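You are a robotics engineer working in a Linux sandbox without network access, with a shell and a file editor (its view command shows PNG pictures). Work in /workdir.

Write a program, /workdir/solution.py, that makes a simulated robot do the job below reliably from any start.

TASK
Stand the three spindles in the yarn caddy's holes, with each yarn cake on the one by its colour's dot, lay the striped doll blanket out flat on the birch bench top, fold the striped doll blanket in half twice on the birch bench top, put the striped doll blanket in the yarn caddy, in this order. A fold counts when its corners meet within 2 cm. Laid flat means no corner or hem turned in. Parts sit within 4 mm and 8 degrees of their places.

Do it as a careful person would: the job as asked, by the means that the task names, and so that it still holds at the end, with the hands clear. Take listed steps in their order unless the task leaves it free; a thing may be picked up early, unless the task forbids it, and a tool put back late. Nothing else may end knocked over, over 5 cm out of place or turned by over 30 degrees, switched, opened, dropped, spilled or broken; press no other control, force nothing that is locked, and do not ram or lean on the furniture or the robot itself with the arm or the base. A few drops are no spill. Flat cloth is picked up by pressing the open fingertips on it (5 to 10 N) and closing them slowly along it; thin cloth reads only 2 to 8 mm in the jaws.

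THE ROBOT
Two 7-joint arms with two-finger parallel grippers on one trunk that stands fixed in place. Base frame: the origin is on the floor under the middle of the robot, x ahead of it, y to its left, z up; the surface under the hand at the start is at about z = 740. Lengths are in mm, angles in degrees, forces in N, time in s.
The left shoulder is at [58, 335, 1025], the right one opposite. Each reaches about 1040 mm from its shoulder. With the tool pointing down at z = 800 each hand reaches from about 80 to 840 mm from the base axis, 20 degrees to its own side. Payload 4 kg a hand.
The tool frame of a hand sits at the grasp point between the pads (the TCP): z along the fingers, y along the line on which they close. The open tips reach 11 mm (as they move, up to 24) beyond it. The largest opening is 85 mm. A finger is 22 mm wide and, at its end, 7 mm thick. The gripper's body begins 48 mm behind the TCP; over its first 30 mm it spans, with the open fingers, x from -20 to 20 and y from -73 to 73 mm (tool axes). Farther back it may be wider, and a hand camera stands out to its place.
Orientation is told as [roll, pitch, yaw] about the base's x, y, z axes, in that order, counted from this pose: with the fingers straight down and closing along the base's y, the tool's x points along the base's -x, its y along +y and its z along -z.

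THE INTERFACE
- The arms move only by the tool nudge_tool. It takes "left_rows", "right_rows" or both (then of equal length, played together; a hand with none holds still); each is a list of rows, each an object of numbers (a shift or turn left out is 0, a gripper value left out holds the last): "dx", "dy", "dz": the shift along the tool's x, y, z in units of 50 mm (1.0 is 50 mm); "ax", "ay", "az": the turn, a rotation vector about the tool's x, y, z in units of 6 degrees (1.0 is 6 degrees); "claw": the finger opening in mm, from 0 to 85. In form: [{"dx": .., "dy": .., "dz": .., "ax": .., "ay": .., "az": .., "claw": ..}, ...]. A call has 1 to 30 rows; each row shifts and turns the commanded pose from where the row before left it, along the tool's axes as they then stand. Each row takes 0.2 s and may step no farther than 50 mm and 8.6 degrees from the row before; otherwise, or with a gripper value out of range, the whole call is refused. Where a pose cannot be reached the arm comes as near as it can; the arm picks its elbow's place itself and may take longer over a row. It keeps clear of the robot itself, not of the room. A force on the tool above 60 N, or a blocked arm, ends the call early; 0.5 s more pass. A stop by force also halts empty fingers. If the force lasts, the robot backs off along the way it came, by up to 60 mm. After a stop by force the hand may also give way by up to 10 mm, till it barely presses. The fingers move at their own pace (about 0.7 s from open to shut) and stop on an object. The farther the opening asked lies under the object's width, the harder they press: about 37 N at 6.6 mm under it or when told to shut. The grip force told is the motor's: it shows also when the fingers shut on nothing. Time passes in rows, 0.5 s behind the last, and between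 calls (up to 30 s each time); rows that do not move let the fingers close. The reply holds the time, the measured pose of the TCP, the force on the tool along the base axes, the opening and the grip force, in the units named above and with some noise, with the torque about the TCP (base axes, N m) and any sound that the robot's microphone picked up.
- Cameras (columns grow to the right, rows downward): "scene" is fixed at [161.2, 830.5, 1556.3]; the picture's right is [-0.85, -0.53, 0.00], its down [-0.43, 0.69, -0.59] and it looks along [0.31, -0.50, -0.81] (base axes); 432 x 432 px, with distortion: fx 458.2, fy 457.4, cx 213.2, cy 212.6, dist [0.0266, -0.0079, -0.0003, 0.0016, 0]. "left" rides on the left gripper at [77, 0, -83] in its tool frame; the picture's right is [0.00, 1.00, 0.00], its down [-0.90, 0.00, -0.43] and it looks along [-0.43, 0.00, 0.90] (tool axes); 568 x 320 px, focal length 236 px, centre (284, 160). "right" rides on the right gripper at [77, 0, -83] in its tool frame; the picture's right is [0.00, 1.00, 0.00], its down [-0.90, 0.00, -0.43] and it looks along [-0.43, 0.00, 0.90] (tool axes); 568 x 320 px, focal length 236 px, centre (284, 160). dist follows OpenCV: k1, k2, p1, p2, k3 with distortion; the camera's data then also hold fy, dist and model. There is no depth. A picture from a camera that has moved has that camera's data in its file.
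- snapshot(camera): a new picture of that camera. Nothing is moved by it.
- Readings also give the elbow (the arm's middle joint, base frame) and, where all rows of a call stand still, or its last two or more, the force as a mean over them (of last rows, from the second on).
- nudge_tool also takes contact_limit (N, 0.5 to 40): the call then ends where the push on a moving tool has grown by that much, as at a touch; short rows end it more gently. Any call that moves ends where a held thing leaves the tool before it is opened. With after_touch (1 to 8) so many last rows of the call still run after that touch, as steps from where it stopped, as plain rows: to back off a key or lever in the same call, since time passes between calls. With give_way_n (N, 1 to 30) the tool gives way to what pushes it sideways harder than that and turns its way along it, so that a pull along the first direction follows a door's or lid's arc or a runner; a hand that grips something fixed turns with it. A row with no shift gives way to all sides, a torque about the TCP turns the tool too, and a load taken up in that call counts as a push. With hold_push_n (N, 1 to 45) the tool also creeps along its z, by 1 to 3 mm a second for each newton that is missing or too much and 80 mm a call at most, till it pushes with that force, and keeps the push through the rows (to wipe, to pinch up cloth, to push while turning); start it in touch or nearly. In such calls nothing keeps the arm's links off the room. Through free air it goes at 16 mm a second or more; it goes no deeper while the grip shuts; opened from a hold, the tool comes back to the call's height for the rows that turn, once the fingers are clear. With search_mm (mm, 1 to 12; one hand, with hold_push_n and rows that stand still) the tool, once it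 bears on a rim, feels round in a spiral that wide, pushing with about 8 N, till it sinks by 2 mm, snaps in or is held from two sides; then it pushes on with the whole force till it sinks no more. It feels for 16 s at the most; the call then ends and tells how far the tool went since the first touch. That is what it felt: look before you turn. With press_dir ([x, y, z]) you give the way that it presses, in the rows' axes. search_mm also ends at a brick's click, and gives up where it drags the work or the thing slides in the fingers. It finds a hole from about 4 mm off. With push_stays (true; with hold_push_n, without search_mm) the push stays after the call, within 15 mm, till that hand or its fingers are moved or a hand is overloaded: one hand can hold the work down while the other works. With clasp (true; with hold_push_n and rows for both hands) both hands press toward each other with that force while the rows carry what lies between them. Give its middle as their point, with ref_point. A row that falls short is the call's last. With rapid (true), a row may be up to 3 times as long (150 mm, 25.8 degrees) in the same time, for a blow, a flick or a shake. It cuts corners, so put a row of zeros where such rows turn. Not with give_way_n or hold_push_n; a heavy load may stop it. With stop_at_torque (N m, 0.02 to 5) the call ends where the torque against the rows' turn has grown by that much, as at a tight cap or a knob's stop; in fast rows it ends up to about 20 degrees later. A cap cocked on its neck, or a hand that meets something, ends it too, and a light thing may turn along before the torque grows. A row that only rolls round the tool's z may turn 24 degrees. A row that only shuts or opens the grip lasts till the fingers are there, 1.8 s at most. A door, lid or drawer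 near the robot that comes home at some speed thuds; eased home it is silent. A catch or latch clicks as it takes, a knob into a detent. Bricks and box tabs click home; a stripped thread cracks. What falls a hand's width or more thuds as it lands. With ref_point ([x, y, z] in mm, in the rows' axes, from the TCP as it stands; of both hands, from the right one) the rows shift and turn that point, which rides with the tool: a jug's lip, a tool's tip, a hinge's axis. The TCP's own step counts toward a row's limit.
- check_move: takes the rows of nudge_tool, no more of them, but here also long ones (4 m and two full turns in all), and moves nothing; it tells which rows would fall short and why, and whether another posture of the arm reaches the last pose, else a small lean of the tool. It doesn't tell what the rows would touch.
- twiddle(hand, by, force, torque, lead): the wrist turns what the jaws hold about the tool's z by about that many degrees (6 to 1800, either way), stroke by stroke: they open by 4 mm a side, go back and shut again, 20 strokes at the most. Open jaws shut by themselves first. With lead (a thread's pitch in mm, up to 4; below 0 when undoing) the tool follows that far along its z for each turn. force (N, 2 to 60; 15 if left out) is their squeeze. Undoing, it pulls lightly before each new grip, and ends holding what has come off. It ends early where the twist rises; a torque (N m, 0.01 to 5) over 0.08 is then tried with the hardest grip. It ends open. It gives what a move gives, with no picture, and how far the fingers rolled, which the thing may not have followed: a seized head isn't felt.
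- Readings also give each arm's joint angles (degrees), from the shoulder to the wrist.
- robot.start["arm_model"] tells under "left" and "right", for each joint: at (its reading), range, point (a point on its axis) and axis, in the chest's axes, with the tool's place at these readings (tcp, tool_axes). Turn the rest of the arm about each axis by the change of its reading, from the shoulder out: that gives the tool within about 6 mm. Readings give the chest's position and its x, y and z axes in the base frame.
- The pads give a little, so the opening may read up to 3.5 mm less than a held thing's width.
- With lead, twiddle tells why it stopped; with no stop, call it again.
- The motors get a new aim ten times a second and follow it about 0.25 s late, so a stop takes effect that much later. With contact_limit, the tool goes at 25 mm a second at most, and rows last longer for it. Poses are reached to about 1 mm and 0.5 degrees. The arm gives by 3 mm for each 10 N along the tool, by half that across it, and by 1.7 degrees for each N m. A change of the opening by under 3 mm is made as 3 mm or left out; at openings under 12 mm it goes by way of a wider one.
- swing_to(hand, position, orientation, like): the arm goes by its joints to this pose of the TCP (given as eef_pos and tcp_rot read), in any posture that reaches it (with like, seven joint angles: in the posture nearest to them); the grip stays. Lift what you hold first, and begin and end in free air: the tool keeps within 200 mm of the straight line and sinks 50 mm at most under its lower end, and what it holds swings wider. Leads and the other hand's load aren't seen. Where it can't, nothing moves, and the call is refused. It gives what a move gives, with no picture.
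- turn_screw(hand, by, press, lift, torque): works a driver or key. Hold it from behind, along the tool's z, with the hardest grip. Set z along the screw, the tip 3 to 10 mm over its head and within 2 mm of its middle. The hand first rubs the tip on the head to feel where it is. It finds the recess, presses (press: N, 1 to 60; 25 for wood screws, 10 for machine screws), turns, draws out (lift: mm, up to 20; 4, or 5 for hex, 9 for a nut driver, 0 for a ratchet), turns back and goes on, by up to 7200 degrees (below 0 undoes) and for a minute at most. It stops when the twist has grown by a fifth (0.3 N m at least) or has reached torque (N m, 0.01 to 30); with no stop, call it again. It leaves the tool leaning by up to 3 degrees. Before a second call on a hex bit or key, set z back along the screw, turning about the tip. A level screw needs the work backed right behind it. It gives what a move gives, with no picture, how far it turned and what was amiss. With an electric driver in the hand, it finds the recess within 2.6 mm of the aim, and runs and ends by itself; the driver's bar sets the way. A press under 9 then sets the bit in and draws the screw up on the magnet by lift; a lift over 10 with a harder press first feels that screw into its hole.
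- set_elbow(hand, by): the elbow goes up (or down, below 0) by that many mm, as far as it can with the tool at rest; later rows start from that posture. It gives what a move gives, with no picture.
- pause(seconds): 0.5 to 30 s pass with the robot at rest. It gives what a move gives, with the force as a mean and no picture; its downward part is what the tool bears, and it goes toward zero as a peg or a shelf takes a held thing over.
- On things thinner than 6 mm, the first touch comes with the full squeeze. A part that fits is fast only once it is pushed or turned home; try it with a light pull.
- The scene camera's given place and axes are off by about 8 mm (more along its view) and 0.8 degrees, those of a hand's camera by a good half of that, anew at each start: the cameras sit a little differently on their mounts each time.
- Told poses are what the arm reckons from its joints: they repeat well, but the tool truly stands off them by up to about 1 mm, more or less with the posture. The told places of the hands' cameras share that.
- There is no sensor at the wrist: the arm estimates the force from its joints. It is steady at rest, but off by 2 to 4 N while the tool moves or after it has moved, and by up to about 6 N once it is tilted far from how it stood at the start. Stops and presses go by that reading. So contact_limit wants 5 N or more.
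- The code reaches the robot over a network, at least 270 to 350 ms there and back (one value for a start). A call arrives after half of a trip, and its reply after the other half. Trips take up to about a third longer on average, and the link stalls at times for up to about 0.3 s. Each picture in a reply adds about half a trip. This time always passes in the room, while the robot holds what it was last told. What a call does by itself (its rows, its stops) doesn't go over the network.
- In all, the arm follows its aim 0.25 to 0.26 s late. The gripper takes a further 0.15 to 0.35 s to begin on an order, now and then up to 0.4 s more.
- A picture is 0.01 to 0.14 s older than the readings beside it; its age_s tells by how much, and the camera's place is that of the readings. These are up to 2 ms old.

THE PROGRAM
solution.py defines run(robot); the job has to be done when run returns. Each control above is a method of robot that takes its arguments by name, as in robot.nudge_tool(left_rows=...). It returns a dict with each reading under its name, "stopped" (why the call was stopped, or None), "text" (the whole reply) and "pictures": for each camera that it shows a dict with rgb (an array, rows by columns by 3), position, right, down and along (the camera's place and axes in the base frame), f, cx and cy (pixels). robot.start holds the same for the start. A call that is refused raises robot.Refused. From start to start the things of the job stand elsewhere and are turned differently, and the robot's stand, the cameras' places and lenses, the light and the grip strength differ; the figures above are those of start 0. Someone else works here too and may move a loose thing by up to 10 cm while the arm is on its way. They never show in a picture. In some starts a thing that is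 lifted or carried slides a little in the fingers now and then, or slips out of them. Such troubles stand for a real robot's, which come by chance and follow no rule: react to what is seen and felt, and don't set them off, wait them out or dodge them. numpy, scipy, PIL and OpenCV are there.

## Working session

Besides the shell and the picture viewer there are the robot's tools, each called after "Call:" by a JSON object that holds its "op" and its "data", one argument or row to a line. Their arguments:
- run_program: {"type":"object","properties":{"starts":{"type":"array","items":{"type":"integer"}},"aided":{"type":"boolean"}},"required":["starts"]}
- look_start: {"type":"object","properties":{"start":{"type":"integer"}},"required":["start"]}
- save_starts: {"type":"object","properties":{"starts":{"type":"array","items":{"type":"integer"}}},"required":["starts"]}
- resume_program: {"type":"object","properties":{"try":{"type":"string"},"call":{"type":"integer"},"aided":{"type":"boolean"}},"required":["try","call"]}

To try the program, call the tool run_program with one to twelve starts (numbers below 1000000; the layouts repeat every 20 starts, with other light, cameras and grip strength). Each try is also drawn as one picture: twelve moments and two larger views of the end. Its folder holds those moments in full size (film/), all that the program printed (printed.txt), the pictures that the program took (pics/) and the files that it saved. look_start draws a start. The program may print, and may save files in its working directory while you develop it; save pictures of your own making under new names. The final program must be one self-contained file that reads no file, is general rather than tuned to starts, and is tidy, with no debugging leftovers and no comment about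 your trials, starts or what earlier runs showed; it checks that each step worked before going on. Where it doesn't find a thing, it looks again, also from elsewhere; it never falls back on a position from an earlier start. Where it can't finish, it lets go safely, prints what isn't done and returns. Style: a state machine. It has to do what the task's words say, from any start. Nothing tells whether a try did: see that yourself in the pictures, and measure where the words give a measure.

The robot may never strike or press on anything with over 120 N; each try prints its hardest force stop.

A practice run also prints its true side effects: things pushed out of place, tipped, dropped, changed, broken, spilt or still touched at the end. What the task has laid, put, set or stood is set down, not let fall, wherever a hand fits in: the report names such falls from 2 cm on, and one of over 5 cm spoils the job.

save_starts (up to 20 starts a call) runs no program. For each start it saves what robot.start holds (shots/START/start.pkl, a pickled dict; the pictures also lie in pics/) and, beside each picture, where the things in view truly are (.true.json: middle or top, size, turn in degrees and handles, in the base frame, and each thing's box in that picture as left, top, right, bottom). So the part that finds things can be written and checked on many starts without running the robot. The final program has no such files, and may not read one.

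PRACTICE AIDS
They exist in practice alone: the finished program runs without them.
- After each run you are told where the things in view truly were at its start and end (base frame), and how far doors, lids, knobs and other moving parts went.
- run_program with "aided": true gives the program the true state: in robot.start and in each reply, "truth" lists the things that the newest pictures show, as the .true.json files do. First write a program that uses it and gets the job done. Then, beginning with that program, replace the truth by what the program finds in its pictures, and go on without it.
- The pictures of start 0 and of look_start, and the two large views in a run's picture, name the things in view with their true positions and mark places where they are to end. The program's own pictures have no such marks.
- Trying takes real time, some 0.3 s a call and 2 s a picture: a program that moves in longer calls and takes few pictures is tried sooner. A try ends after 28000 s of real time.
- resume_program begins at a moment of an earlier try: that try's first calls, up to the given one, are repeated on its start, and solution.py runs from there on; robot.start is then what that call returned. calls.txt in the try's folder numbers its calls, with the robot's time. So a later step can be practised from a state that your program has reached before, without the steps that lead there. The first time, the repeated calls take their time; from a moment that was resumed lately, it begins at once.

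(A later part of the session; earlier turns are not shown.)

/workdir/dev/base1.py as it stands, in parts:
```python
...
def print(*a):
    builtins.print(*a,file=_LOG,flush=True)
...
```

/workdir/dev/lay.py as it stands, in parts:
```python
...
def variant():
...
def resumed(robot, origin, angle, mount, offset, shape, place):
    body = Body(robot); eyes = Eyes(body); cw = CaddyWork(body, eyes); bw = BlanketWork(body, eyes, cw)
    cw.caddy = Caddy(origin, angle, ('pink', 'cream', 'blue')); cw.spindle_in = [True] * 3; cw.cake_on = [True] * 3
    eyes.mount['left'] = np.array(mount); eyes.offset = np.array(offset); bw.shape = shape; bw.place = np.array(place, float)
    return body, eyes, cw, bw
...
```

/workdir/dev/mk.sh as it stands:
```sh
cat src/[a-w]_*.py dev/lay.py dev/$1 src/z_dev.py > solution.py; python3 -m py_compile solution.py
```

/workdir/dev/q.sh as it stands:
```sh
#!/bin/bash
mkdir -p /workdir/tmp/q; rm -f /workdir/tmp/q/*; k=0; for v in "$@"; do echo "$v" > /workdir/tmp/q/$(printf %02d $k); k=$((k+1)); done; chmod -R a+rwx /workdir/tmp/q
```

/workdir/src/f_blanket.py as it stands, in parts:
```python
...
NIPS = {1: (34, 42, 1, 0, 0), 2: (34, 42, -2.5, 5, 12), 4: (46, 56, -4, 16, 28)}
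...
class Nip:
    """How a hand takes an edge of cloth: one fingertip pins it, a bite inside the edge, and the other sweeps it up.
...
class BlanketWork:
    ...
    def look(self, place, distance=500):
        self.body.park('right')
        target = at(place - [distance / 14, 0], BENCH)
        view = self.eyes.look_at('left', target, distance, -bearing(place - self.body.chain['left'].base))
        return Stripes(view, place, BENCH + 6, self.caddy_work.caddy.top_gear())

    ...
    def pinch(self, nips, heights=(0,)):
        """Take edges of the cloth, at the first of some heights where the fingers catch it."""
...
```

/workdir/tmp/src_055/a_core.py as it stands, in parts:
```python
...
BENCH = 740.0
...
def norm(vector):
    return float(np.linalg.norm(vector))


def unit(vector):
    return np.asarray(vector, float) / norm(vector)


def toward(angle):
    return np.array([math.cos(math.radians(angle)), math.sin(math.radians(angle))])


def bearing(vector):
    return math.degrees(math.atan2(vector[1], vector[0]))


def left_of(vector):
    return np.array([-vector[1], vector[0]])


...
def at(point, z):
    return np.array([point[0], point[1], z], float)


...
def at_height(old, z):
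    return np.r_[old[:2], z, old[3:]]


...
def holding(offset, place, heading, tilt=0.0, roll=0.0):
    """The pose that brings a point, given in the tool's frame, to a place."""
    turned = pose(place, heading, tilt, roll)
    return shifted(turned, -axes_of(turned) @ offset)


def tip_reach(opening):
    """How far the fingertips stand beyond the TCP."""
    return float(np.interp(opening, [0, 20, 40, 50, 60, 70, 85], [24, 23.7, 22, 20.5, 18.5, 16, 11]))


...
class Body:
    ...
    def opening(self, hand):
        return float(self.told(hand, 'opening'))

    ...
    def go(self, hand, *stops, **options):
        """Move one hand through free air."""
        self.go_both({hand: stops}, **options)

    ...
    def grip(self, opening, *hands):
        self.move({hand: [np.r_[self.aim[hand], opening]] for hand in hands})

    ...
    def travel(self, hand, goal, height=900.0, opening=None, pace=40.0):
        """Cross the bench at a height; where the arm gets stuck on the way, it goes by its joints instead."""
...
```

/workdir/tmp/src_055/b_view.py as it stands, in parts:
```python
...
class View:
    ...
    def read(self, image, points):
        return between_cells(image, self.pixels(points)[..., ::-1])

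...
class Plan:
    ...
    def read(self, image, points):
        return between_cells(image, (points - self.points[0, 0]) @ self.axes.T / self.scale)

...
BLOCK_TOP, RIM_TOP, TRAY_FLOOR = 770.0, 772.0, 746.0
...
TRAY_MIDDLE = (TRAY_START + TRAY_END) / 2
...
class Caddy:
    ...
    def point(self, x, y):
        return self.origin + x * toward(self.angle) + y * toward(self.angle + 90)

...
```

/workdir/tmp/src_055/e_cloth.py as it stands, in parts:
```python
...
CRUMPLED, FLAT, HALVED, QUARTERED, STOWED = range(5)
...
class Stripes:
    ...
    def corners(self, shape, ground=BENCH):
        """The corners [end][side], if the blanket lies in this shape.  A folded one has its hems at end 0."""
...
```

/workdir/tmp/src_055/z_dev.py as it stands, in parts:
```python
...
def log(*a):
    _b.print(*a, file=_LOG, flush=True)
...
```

```bash
cd /workdir && cat > dev/r11.py <<'E'
import re, json
STD = dict(lat=64, grip=(46, 56, -4, 16, 28), lift=((51, 45, 0, 28), (86, 105, 0, 28), (155, 180, 0, 28)),
           way=((124, 165, 22, 28), (100, 119, 22, 28), (40, 45, 22, 28), (8, 24, 22, 28), (18, 6, 17, 28), (38, 4, 0, 28)),
           open=40, leave=((5, 29, 0, 28), (5, 110, 0, 28)), opens=50, watch=False, bench=False, pace=25, carry=25, before=66, angle=0, name='')
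def run(robot):
    variant(); K = dict(STD, **V); NIPS[4] = K['grip']
    L = open('/workdir/runs/%s/log.txt' % BASE).read()
    m = re.findall(r'^caddy \[(.*?)\] (\S+) mount \[(.*?)\] miss \S+ offset \[(.*?)\]', L, re.M)[-1]; f = lambda s: np.array(s.split(), float)
    c = np.array(json.loads(re.findall(r'^SHAPE 3 (.*)', L, re.M)[0]), float).reshape(2, 2, 2)
    t0, t1, q = map(float, re.search(r'stow plan \S+ (\S+) (\S+) (\S+)', L).groups())
    body, eyes, cw, bw = resumed(robot, f(m[0]), float(m[1]), f(m[2]), f(m[3]), CRUMPLED, c.mean((0, 1))); caddy = cw.caddy
    body.chain['left'].wall = float(re.search(r'^wall (\S+)', L, re.M).group(1))
    C0 = np.array(json.loads(re.findall(r'^CLOTH  (\[\[.*\]\])', L[:L.index('SHAPE 3')], re.M)[-1]), float); order = np.argsort(C0[:, 2])
    inward = unit(c[1].sum(0) - c[0].sum(0)); corner = min(c[0], key=lambda corner: corner @ left_of(inward))
    in2 = toward(caddy.angle + q + 180 + 180); corner2 = caddy.point(0, TRAY_MIDDLE) - K['before'] * in2 + (6 - 71) * left_of(in2)
    def rel(tag, corner, inward, ground, C=None):
        if C is None: eyes.look('left'); C = corners(tag)
        if C is None: return
        R = np.c_[(C[order, :2] - corner) @ np.array([left_of(inward), inward]).T, C[order, 2] - ground]
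        log('REL', K['name'], 0, tag, R.round().astype(int).tolist(), '%.0f' % np.linalg.norm(R[:, None, :2] - R[None, :, :2], axis=2).max(), body.opening('left'))
    def nip(corner, inward, tilt, ground): return Nip('left', corner + K['lat'] * left_of(inward), -toward(bearing(inward) + K['angle']), 1, 4, tilt, ground)
    def along(n, way):
        return [holding(np.array([0, -n.side * 6, tip_reach(12)]), at(n.edge - a * n.outward + l * left_of(n.outward), n.ground + h + 8.7), n.heading + (r[0] if r else 0), n.tilt + (r[1] if len(r) > 1 else 0), n.side * lean) for a, h, l, lean, *r in way]
    rel('before', corner, inward, BENCH, C0)
    take, put = nip(corner, inward, t0, BENCH), nip(corner2, in2, t1, TRAY_FLOOR); place = corner2, in2, TRAY_FLOOR
    bw.pinch([take]); log('OPEN', body.opening('left'))
    if K['watch']: rel('pinched', corner, inward, BENCH)
    body.go('left', *along(take, K['lift']), pace=25)
    if K['watch']: rel('lifted', corner, inward, BENCH)
    way = along(put, K['way'])
    body.travel('left', at_height(way[0], 1010) if K['bench'] else way[0], 1010, pace=K['carry'])
    if K['bench']:
        way = along(take, K['way']); put = take; place = corner, inward, BENCH; body.travel('left', way[0], 1010, pace=25)
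    if K['watch']:
        rel('carried', *place)
        for k, w in enumerate(way[1:]): body.go('left', w, pace=K['pace']); rel('w%d' % k, *place)
    else: body.go('left', *way[1:], pace=K['pace'])
    log('HELD', body.opening('left'))
    if K['open']: body.grip(K['open'], 'left')
    if K['watch']: rel('opened', *place)
    body.go('left', *[np.r_[stop, K['opens']] for stop in along(put, K['leave'])], pace=25)
    rel('after', *place)
E
sh dev/mk.sh r11.py; for s in 410 415 418 407; do grep -B1 'stow plan' runs/057_start$s/log.txt | head -0; grep -A8 'STATE stow' runs/057_start$s/log.txt | grep -m2 '#' | cut -c1-40; done; sed -n 178,181p runs/057_start410/calls.txt
bash dev/q.sh "BASE='057_start410'; V=dict(name='REAL',watch=True)" "BASE='057_start410'; V=dict(name='BENCH',watch=True,bench=True)"
```

```text
   #179 nudge l [ 474.1  374.9 1024.4   
   #180 snap left
   #170 nudge l [ 502.7  381.3 1025.7   
   #171 snap left
   #195 nudge l [ 433.3  347.7 1026.3   
   #196 snap left
   #170 nudge l [ 518.5  539.9 1026.   1
   #171 snap left
178 406.2 s snapshot
179 410.6 s nudge_tool
180 411.0 s snapshot
181 424.1 s nudge_tool
```

Call:
{"op": "resume_program", "data": {
  "try": "057_start410",
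  "call": 180,
  "aided": true
}}

```text
start 410: the program ran to its end; ended at 455 s after 25 calls; force stops 0; side effects: none; picture: runs/058_start410/film.png
truly, at the start (base frame, mm): caddy spindle middle [451.0, 552.0, 752.0], turned -132.0 degrees; yarn cake middle [481.0, 445.0, 766.0], turned 48.0 degrees; caddy spindle middle [411.0, 507.0, 752.0], turned -132.0 degrees; yarn cake middle [427.0, 385.0, 766.0], turned 48.0 degrees; caddy spindle middle [371.0, 462.0, 752.0], turned -132.0 degrees; yarn cake middle [534.0, 504.0, 766.0], turned 48.0 degrees; striped doll blanket middle [447.0, 20.0, 765.0], its own corners [[462.0, 1.0, 743.0], [462.0, 110.0, 743.0], [402.0, 86.0, 758.0], [377.0, -106.0, 743.0]], 26% lying open; birch bench top top [635.0, 305.0, 740.0], turned -90.0 degrees; yarn caddy top [444.0, 477.0, 746.0], turned -132.0 degrees; yarn caddy middle [477.0, 448.0, 756.0], turned -132.0 degrees
truly, at the end (base frame, mm): caddy spindle middle [618.0, 428.0, 793.0], turned -12.0 degrees; yarn cake middle [619.0, 428.0, 790.0], turned 49.0 degrees; caddy spindle middle [564.0, 369.0, 793.0], turned -9.0 degrees; yarn cake middle [565.0, 370.0, 790.0], turned 48.0 degrees; caddy spindle middle [511.0, 310.0, 793.0], turned -9.0 degrees; yarn cake middle [511.0, 311.0, 790.0], turned 18.0 degrees; striped doll blanket middle [439.0, 497.0, 762.0], its own corners [[464.0, 575.0, 749.0], [457.0, 579.0, 765.0], [468.0, 587.0, 756.0], [464.0, 590.0, 749.0]], 24% lying open; birch bench top top [635.0, 305.0, 740.0], turned -90.0 degrees; yarn caddy top [444.0, 477.0, 746.0], turned -132.0 degrees; yarn caddy middle [477.0, 448.0, 756.0], turned -132.0 degrees
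VARIANT BASE='057_start410'; V=dict(name='REAL',watch=True)
```

Call:
{"op": "resume_program", "data": {
  "try": "057_start410",
  "call": 180,
  "aided": true
}}

```text
start 410: the program ran to its end; ended at 463 s after 27 calls; force stops 0; side effects: none; picture: runs/059_start410/film.png
truly, at the start (base frame, mm): caddy spindle middle [451.0, 552.0, 752.0], turned -132.0 degrees; yarn cake middle [481.0, 445.0, 766.0], turned 48.0 degrees; caddy spindle middle [411.0, 507.0, 752.0], turned -132.0 degrees; yarn cake middle [427.0, 385.0, 766.0], turned 48.0 degrees; caddy spindle middle [371.0, 462.0, 752.0], turned -132.0 degrees; yarn cake middle [534.0, 504.0, 766.0], turned 48.0 degrees; striped doll blanket middle [447.0, 20.0, 765.0], its own corners [[462.0, 1.0, 743.0], [462.0, 110.0, 743.0], [402.0, 86.0, 758.0], [377.0, -106.0, 743.0]], 26% lying open; birch bench top top [635.0, 305.0, 740.0], turned -90.0 degrees; yarn caddy top [444.0, 477.0, 746.0], turned -132.0 degrees; yarn caddy middle [477.0, 448.0, 756.0], turned -132.0 degrees
truly, at the end (base frame, mm): caddy spindle middle [618.0, 428.0, 793.0], turned -12.0 degrees; yarn cake middle [619.0, 428.0, 790.0], turned 49.0 degrees; caddy spindle middle [564.0, 369.0, 793.0], turned -9.0 degrees; yarn cake middle [565.0, 370.0, 790.0], turned 48.0 degrees; caddy spindle middle [511.0, 310.0, 793.0], turned -9.0 degrees; yarn cake middle [511.0, 311.0, 790.0], turned 18.0 degrees; striped doll blanket middle [416.0, -31.0, 754.0], its own corners [[354.0, -97.0, 743.0], [350.0, -96.0, 758.0], [343.0, -99.0, 752.0], [343.0, -98.0, 747.0]], 25% lying open; birch bench top top [635.0, 305.0, 740.0], turned -90.0 degrees; yarn caddy top [444.0, 477.0, 746.0], turned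 -132.0 degrees; orange jumper middle [663.0, -287.0, 769.0], its own corners (two of the hem, then the upper outer ends) [[769.0, -294.0, 744.0], [565.0, -358.0, 743.0], [609.0, -298.0, 743.0], [660.0, -236.0, 743.0]], the middle of its top edge [694.0, -342.0, 741.0], 17% lying open
VARIANT BASE='057_start410'; V=dict(name='BENCH',watch=True,bench=True)
```

```bash
cd /workdir; for d in $(ls -d runs/* | tail -2); do echo $d; grep 'REL\|Error\|rror' $d/log.txt; done
```

```text
runs/058_start410
REL REAL 0 before [[6, -1, 3], [-1, 1, 9], [2, 0, 14], [6, 5, 19]] 8 85.2
REL REAL 0 pinched [[18, 5, 7], [8, 3, 16], [8, 12, 21], [11, 25, 50]] 22 15.6
REL REAL 0 lifted [[18, 118, 181], [10, 113, 189], [7, 127, 196], [9, 146, 226]] 33 13.2
REL REAL 0 carried [[1, 78, 171], [-8, 74, 181], [-1, 81, 190], [-11, 97, 197]] 23 11.2
REL REAL 0 w0 [[1, 54, 124], [-8, 50, 134], [-1, 57, 143], [-12, 73, 150]] 23 11.2
REL REAL 0 w1 [[-6, -1, 49], [-9, -8, 59], [-1, -3, 66], [-11, 14, 75]] 22 11.2
REL REAL 0 w2 [[-10, -29, 27], [-14, -37, 36], [-3, -34, 47], [-12, -18, 57]] 19 11.2
REL REAL 0 w3 [[1, -24, 10], [0, -34, 19], [6, -27, 32], [-4, -10, 41]] 24 11.2
REL REAL 0 w4 [[23, -10, 6], [24, -20, 18], [21, -10, 36], [11, 7, 45]] 30 11.2
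REL REAL 0 opened [[19, -15, 3], [15, -27, 6], [20, -24, 14], [11, -12, 26]] 16 40.4
REL REAL 0 after [[14, -20, 3], [4, -31, 3], [9, -31, 10], [6, -18, 19]] 15 50.4
runs/059_start410
REL BENCH 0 before [[6, -1, 3], [-1, 1, 9], [2, 0, 14], [6, 5, 19]] 8 85.2
REL BENCH 0 pinched [[18, 5, 7], [7, 3, 16], [9, 11, 21], [12, 22, 47]] 19 15.6
REL BENCH 0 lifted [[18, 118, 180], [11, 113, 188], [8, 127, 195], [10, 147, 227]] 34 13.2
REL BENCH 0 carried [[2, 86, 161], [-2, 83, 167], [-8, 93, 171], [-14, 106, 189]] 26 10.4
REL BENCH 0 w0 [[1, 62, 116], [-3, 59, 121], [-8, 69, 125], [-14, 82, 144]] 26 10.4
REL BENCH 0 w1 [[0, 4, 41], [-2, -2, 46], [-7, 8, 50], [-14, 22, 72]] 27 10.4
REL BENCH 0 w2 [[-7, -20, 17], [-4, -31, 23], [-6, -26, 29], [-14, -11, 50]] 23 10.4
REL BENCH 0 w3 [[-2, -12, 3], [1, -23, 5], [1, -22, 11], [-8, -7, 37]] 18 10.8
REL BENCH 0 w4 [[14, 7, 3], [18, -5, 5], [18, -3, 11], [9, 11, 37]] 18 10.8
REL BENCH 0 opened [[4, 14, 3], [5, 3, 7], [4, 3, 12], [2, 14, 18]] 11 39.6
REL BENCH 0 after [[0, 11, 3], [0, 0, 7], [-1, 0, 12], [2, 7, 18]] 11 49.6
```

```bash
cd /workdir && cat > dev/so.py <<'E'
import sys,re,json,numpy as np
def C(l): return np.array(json.loads(l[l.index('[['):l.index(']]')+2]),float)
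u=lambda a:np.array([np.cos(np.radians(a)),np.sin(np.radians(a))]); lf=lambda v:np.array([-v[1],v[0]])
for d in sys.argv[1:]:
    L=open(d+'/log.txt').read().split('\n'); edge=None
    for i,l in enumerate(L):
        if l.startswith('caddy '): cad=float(l.split(']')[1].split()[0]); org=np.array(l.split('[')[1].split(']')[0].split(),float)
        if l.startswith('CLOTH  [['): last=C(l)
        if l.startswith('SHAPE 3'): o=np.argsort(last[:,2])
        if 'stow plan' in l:
            q=float(l.split('[')[0].split()[-1]); n=u(cad+q); e=np.array(l.split('[')[1].split(']')[0].split(),float); edge=org+e[0]*u(cad)+e[1]*u(cad+90); c0=edge-64*lf(n)
        if l.startswith('CLOTH carried') and edge is not None: car=C(l)
        if l.startswith('   pinch') : op=l.split()[-1]
        if l.startswith('STOWED') and edge is not None:
            R=lambda P:np.c_[(P[o,:2]-c0)@np.array([lf(n),n]).T,P[o,2]-746].round().astype(int)
            print(d[9:],q,op,'carried',R(car)[[0,3]].tolist(),'after',R(last)[:,:2].tolist()); break
E
python3 dev/so.py runs/057_*; python3 dev/so.py runs/052_*
```

```text
start402 0.0 14.4)] carried [[5, 83, 170], [3, 94, 207]] after [[26, -20], [14, -35], [10, -32], [21, -25]]
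start406 90.0 11.6)] carried [[18, 84, 165], [3, 94, 206]] after [[24, -21], [12, -30], [4, -23], [17, -19]]
start407 90.0 14.4)] carried [[12, 77, 165], [-3, 88, 202]] after [[20, -19], [2, -33], [13, -34], [19, -29]]
start409 0.0 14.7)] carried [[13, 75, 159], [-1, 92, 204]] after [[20, -19], [12, -34], [12, -34], [18, -28]]
start410 0.0 14.4)] carried [[8, 72, 156], [-10, 103, 208]] after [[17, -21], [-3, -27], [6, -27], [15, -22]]
start411 -180.0 13.2)] carried [[-5, 79, 167], [-18, 103, 208]] after [[3, -8], [-13, -14], [-7, -14], [6, -23]]
start412 90.0 11.6)] carried [[26, 108, 141], [-2, 97, 204]] after [[34, 1], [12, -12], [22, -16], [15, -18]]
start415 0.0 11.7)] carried [[12, 77, 166], [-2, 101, 208]] after [[25, -15], [6, -18], [3, -21], [23, -22]]
start417 90.0 12.0)] carried [[6, 81, 166], [-11, 92, 197]] after [[10, -2], [-7, -4], [-3, -10], [10, -16]]
start418 -180.0 14.1)] carried [[5, 80, 166], [-8, 97, 206]] after [[20, -11], [4, -19], [8, -26], [12, -18]]
start419 -180.0 10.5)] carried [[19, 79, 161], [-3, 88, 204]] after [[17, 7], [5, 1], [0, -2], [14, -14]]
start300 0.0 13.5)] carried [[22, 86, 164], [13, 100, 204]] after [[14, -19], [16, -22], [2, -19], [12, -16]]
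start302 0.0 13.5)] carried [[22, 89, 163], [16, 92, 197]] after [[10, -15], [2, -19], [3, -20], [12, -19]]
start305 0.0 13.1)] carried [[28, 91, 161], [12, 100, 196]] after [[16, -11], [8, -21], [1, -18], [14, -16]]
start308 0.0 12.0)] carried [[31, 79, 172], [15, 103, 206]] after [[17, -13], [3, -13], [0, -15], [12, -16]]
start309 0.0 12.0)] carried [[31, 75, 163], [20, 93, 206]] after [[18, -10], [0, -16], [-1, -16], [14, -19]]
start310 0.0 12.7)] carried [[22, 89, 162], [19, 96, 202]] after [[22, 0], [6, -17], [-3, -16], [19, -20]]
start312 180.0 13.9)] carried [[24, 74, 161], [10, 94, 199]] after [[16, 1], [-7, 1], [-4, 4], [14, 0]]
start314 -180.0 10.3)] carried [[40, 81, 157], [18, 89, 205]] after [[25, -8], [9, -16], [2, -15], [18, -24]]
start315 0.0 14.4)] carried [[37, 77, 144], [14, 99, 205]] after [[17, -8], [6, -16], [-1, -15], [15, -17]]
start316 0.0 14.1)] carried [[28, 77, 162], [11, 109, 211]] after [[8, -2], [-5, -4], [0, -8], [9, -16]]
start318 -180.0 14.4)] carried [[29, 88, 164], [15, 98, 202]] after [[20, -7], [12, -12], [0, -6], [12, -13]]
start319 -180.0 12.4)] carried [[23, 85, 163], [18, 107, 209]] after [[13, -3], [3, -17], [-1, -15], [15, -15]]
```

```bash
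cd /workdir && ls runs/058_start410/pics | head -40; python3 - <<'P'
import cv2,glob,numpy as np
ims=[]
for r in ('058','059'):
    fs=sorted(glob.glob('/workdir/runs/%s_start410/pics/*left.png'%r),key=lambda f:int(f.split('/')[-1].split('_')[0]))[-10:]
    ims.append(np.hstack([cv2.resize(cv2.imread(f),(426,240)) for f in (fs[5],fs[7],fs[8],fs[9])]))
cv2.imwrite('/workdir/tmp/m.png',np.vstack(ims))
P
```

```text
217_left.json
217_left.png
223_left.json
223_left.png
226_left.json
226_left.png
229_left.json
229_left.png
231_left.json
231_left.png
233_left.json
233_left.png
235_left.json
235_left.png
237_left.json
237_left.png
239_left.json
239_left.png
241_left.json
241_left.png
244_left.json
244_left.png
```

View /workdir/tmp/m.png

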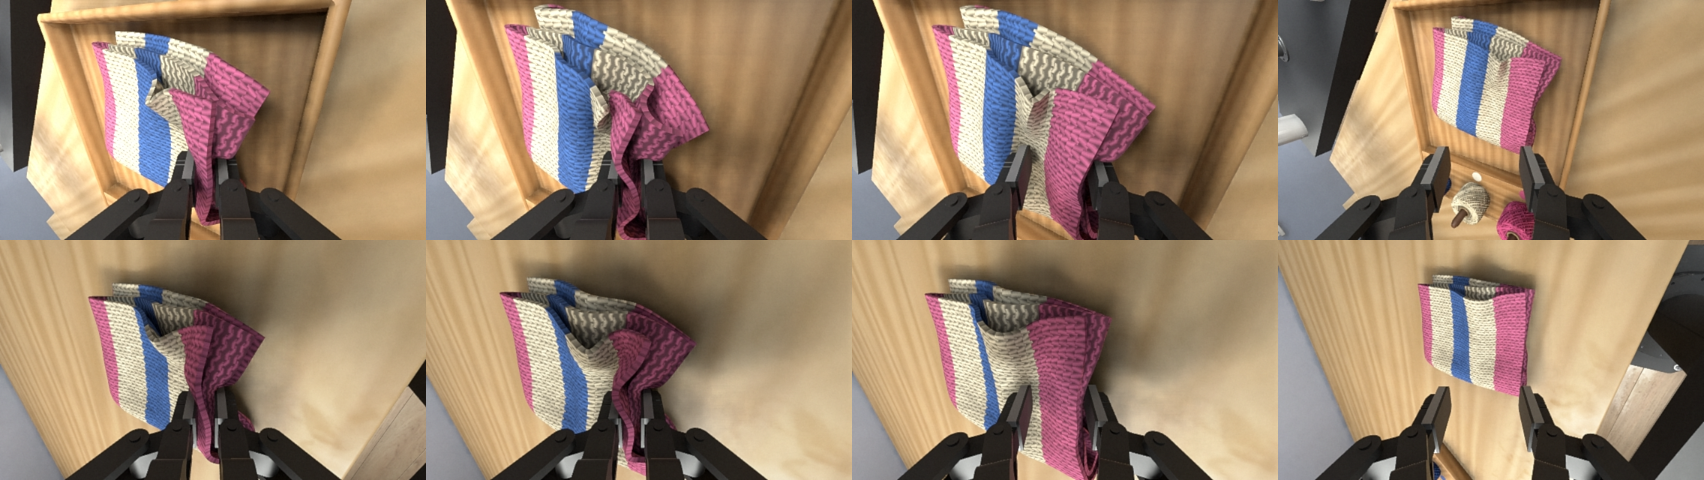

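```bash
cd /workdir && bash dev/q.sh "BASE='057_start410'; V=dict(name='NOPUSH',way=((124,165,0,28),(114,119,0,28),(60,50,0,28),(33,24,0,28),(34,4,0,28)))" "BASE='057_start410'; V=dict(name='HIGH',way=((124,165,0,28),(114,119,0,28),(60,50,0,28),(33,22,0,28)),leave=((5,40,0,28),(5,110,0,28)))" "BASE='057_start410'; V=dict(name='SWING',way=((124,165,0,28),(114,119,0,28),(70,62,8,28),(36,24,16,28),(34,2,14,28),(35,2,0,28)))"; sed -n '/STATE fold_once/,/STATE survey/p' runs/057_start414/log.txt | sed -n 15,22p | cut -c1-170; for s in 410 418 412 402 406; do sed -n '/STATE fold_once/,/STATE survey/p' runs/057_start$s/log.txt | grep -A2 pinch | tail -2 | cut -c1-170; done
```

```text
   #152 nudge r [630.8 -46.2 767.9  84.3   0.3   0. ] F [3.1 1.  4.1] o 5.3 11 q [26 60  0 60 -1 60 59] t334/659  
   pinch 0 [('left', 4.6), ('right', 5.3)]
   #153 nudge l [396.  216.3 788.7  84.4  -0.   -0.1] F [-2.  -2.4  0.5] o 4.2 42 q [-138  -36 -142  122  -41   34  -59] t338/686  
   #153 nudge r [367.5 -30.5 789.1  84.4   0.4  -0. ] F [2.  2.5 1.2] o 4.9 11 q [ 43  37  -2 109   1  33  39] t338/686  
   #154 nudge l [371.8 218.9 788.6  84.5  -0.   -0.2] F [-1.   0.8 -0.1] o 60.0 0 q [-136  -35 -142  127  -42   32  -58] t340/694  
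   #154 nudge r [343.9 -29.1 789.8  84.4   0.5   0. ] F [ 0.5 -0.5  1. ] o 60.0 0 q [ 45  36  -2 112   1  32  37] t340/694  
   #155 nudge l [371.7 219.3 868.6  84.5  -0.   -0.2] F [-0.7  0.   1.4] o 60.0 0 q [-127  -25 -130  122  -27   44  -71] t342/696  
   #155 nudge r [343.8 -28.9 869.9  84.4   0.6   0. ] F [0.5 1.4 1.6] o 60.0 0 q [ 46  27   0 108   0  45  38] t342/696  
   #162 nudge l [372.8 162.  786.3  92.2   0.2   0.2] F [2.1 0.2 0.8] o 4.0 20 q [  28   32   -1  123    1   25 -121] t372/824  
   #162 nudge r [385.1 -88.6 785.8  92.4   0.2   0.3] F [0.7 0.1 2.1] o 4.4 20 q [ 32  36  -7 114   7  31  50] t372/824  
   #178 nudge l [365.4 151.7 788.1  94.9   0.1   0.3] F [3.3 0.6 0.1] o 5.7 4 q [  27   32   -4  123    4   25 -129] t386/979  
   #178 nudge r [ 387.4 -102.5  787.    95.1    0.     0.2] F [1.  0.8 0.1] o 3.9 27 q [ 29  36  -7 115   8  30  53] t386/979  
   #216 nudge l [367.9 216.5 790.3  96.4  -0.2   0.2] F [-0.6 -2.6  1.2] o 4.3 38 q [  12   30  -10  128   13   23 -129] t517/1205  
   #216 nudge r [393.8 -31.5 787.8  96.   -0.3   0.2] F [-2.8 -0.2  0.4] o 2.4 38 q [ 35  40 -10 105  11  37  44] t517/1205  
   #151 nudge l [412.4 275.2 788.2  78.5  -0.1   0. ] F [0.7 0.  0.4] o 6.9 7 q [ 14  32   7 123  -9  26 -78] t337/732  
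   #151 nudge r [360.7  34.5 787.7  79.   -0.1   0.2] F [ 2.6 -0.1 -0.6] o 5.7 4 q [ 54  41   6 100  -6  39  34] t337/732  
   #151 nudge l [412.  269.6 788.4  83.   -0.2   0.1] F [ 2.3 -2.4  0.7] o 5.1 6 q [  8  32  -2 123   2  26 -95] t329/688  
   #151 nudge r [377.3  27.3 788.4  83.    0.1  -0.2] F [ 0.9 -0.5  0.3] o 3.5 42 q [ 52  41   6 100  -6  39  40] t329/688  
```

Call:
{"op": "resume_program", "data": {
  "try": "057_start410",
  "call": 180,
  "aided": true
}}

```text
start 410: the program ran to its end; ended at 446 s after 12 calls; force stops 0; side effects: none; picture: runs/060_start410/film.png
truly, at the start (base frame, mm): caddy spindle middle [451.0, 552.0, 752.0], turned -132.0 degrees; yarn cake middle [481.0, 445.0, 766.0], turned 48.0 degrees; caddy spindle middle [411.0, 507.0, 752.0], turned -132.0 degrees; yarn cake middle [427.0, 385.0, 766.0], turned 48.0 degrees; caddy spindle middle [371.0, 462.0, 752.0], turned -132.0 degrees; yarn cake middle [534.0, 504.0, 766.0], turned 48.0 degrees; striped doll blanket middle [447.0, 20.0, 765.0], its own corners [[462.0, 1.0, 743.0], [462.0, 110.0, 743.0], [402.0, 86.0, 758.0], [377.0, -106.0, 743.0]], 26% lying open; birch bench top top [635.0, 305.0, 740.0], turned -90.0 degrees; yarn caddy top [444.0, 477.0, 746.0], turned -132.0 degrees; yarn caddy middle [477.0, 448.0, 756.0], turned -132.0 degrees
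truly, at the end (base frame, mm): caddy spindle middle [618.0, 428.0, 793.0], turned -12.0 degrees; yarn cake middle [619.0, 428.0, 790.0], turned 49.0 degrees; caddy spindle middle [564.0, 369.0, 793.0], turned -9.0 degrees; yarn cake middle [565.0, 370.0, 790.0], turned 48.0 degrees; caddy spindle middle [511.0, 310.0, 793.0], turned -9.0 degrees; yarn cake middle [511.0, 311.0, 790.0], turned 18.0 degrees; striped doll blanket middle [439.0, 480.0, 763.0], its own corners [[450.0, 566.0, 749.0], [449.0, 568.0, 767.0], [456.0, 575.0, 756.0], [452.0, 579.0, 750.0]], 25% lying open; birch bench top top [635.0, 305.0, 740.0], turned -90.0 degrees; yarn caddy top [444.0, 477.0, 746.0], turned -132.0 degrees; yarn caddy middle [477.0, 448.0, 756.0], turned -132.0 degrees
VARIANT BASE='057_start410'; V=dict(name='NOPUSH',way=((124,165,0,28),(114,119,0,28),(60,50,0,28),(33,24,0,28),(34,4,0,28)))
```

Call:
{"op": "resume_program", "data": {
  "try": "057_start410",
  "call": 180,
  "aided": true
}}

```text
start 410: the program ran to its end; ended at 445 s after 12 calls; force stops 0; side effects: none; picture: runs/061_start410/film.png
truly, at the start (base frame, mm): caddy spindle middle [451.0, 552.0, 752.0], turned -132.0 degrees; yarn cake middle [481.0, 445.0, 766.0], turned 48.0 degrees; caddy spindle middle [411.0, 507.0, 752.0], turned -132.0 degrees; yarn cake middle [427.0, 385.0, 766.0], turned 48.0 degrees; caddy spindle middle [371.0, 462.0, 752.0], turned -132.0 degrees; yarn cake middle [534.0, 504.0, 766.0], turned 48.0 degrees; striped doll blanket middle [447.0, 20.0, 765.0], its own corners [[462.0, 1.0, 743.0], [462.0, 110.0, 743.0], [402.0, 86.0, 758.0], [377.0, -106.0, 743.0]], 26% lying open; birch bench top top [635.0, 305.0, 740.0], turned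 -90.0 degrees; yarn caddy top [444.0, 477.0, 746.0], turned -132.0 degrees; yarn caddy middle [477.0, 448.0, 756.0], turned -132.0 degrees
truly, at the end (base frame, mm): caddy spindle middle [618.0, 428.0, 793.0], turned -12.0 degrees; yarn cake middle [619.0, 428.0, 790.0], turned 49.0 degrees; caddy spindle middle [564.0, 369.0, 793.0], turned -9.0 degrees; yarn cake middle [565.0, 370.0, 790.0], turned 48.0 degrees; caddy spindle middle [511.0, 310.0, 793.0], turned -9.0 degrees; yarn cake middle [511.0, 311.0, 790.0], turned 18.0 degrees; striped doll blanket middle [439.0, 481.0, 762.0], its own corners [[441.0, 573.0, 749.0], [452.0, 571.0, 764.0], [452.0, 579.0, 756.0], [446.0, 583.0, 752.0]], 26% lying open; birch bench top top [635.0, 305.0, 740.0], turned -90.0 degrees; yarn caddy top [444.0, 477.0, 746.0], turned -132.0 degrees; yarn caddy middle [477.0, 448.0, 756.0], turned -132.0 degrees
VARIANT BASE='057_start410'; V=dict(name='HIGH',way=((124,165,0,28),(114,119,0,28),(60,50,0,28),(33,22,0,28)),leave=((5,40,0,28),(5,110,0,28)))
```

Call:
{"op": "resume_program", "data": {
  "try": "057_start410",
  "call": 180,
  "aided": true
}}

```text
start 410: the program ran to its end; ended at 446 s after 12 calls; force stops 0; side effects: none; picture: runs/062_start410/film.png
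truly, at the start (base frame, mm): caddy spindle middle [451.0, 552.0, 752.0], turned -132.0 degrees; yarn cake middle [481.0, 445.0, 766.0], turned 48.0 degrees; caddy spindle middle [411.0, 507.0, 752.0], turned -132.0 degrees; yarn cake middle [427.0, 385.0, 766.0], turned 48.0 degrees; caddy spindle middle [371.0, 462.0, 752.0], turned -132.0 degrees; yarn cake middle [534.0, 504.0, 766.0], turned 48.0 degrees; striped doll blanket middle [447.0, 20.0, 765.0], its own corners [[462.0, 1.0, 743.0], [462.0, 110.0, 743.0], [402.0, 86.0, 758.0], [377.0, -106.0, 743.0]], 26% lying open; birch bench top top [635.0, 305.0, 740.0], turned -90.0 degrees; yarn caddy top [444.0, 477.0, 746.0], turned -132.0 degrees; yarn caddy middle [477.0, 448.0, 756.0], turned -132.0 degrees
truly, at the end (base frame, mm): caddy spindle middle [618.0, 428.0, 793.0], turned -12.0 degrees; yarn cake middle [619.0, 428.0, 790.0], turned 49.0 degrees; caddy spindle middle [564.0, 369.0, 793.0], turned -9.0 degrees; yarn cake middle [565.0, 370.0, 790.0], turned 48.0 degrees; caddy spindle middle [511.0, 310.0, 793.0], turned -9.0 degrees; yarn cake middle [511.0, 311.0, 790.0], turned 18.0 degrees; striped doll blanket middle [435.0, 484.0, 762.0], its own corners [[447.0, 568.0, 749.0], [445.0, 573.0, 766.0], [455.0, 579.0, 756.0], [446.0, 583.0, 750.0]], 25% lying open; birch bench top top [635.0, 305.0, 740.0], turned -90.0 degrees; yarn caddy top [444.0, 477.0, 746.0], turned -132.0 degrees; yarn caddy middle [477.0, 448.0, 756.0], turned -132.0 degrees
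VARIANT BASE='057_start410'; V=dict(name='SWING',way=((124,165,0,28),(114,119,0,28),(70,62,8,28),(36,24,16,28),(34,2,14,28),(35,2,0,28)))
```

```bash
cd /workdir; for d in $(ls -d runs/* | tail -3); do grep 'REL.*after\|Error\|rror\|HELD' $d/log.txt; done
```

```text
HELD 11.6
REL NOPUSH 0 after [[9, -3, 3], [2, -14, 4], [8, -14, 10], [7, -4, 21]] 13 50.4
HELD 11.2
REL HIGH 0 after [[-2, -3, 3], [-5, -13, 6], [2, -14, 10], [8, -9, 18]] 13 50.4
HELD 11.6
REL SWING 0 after [[6, -3, 3], [-5, -13, 4], [4, -16, 10], [1, -5, 20]] 15 50.0
```

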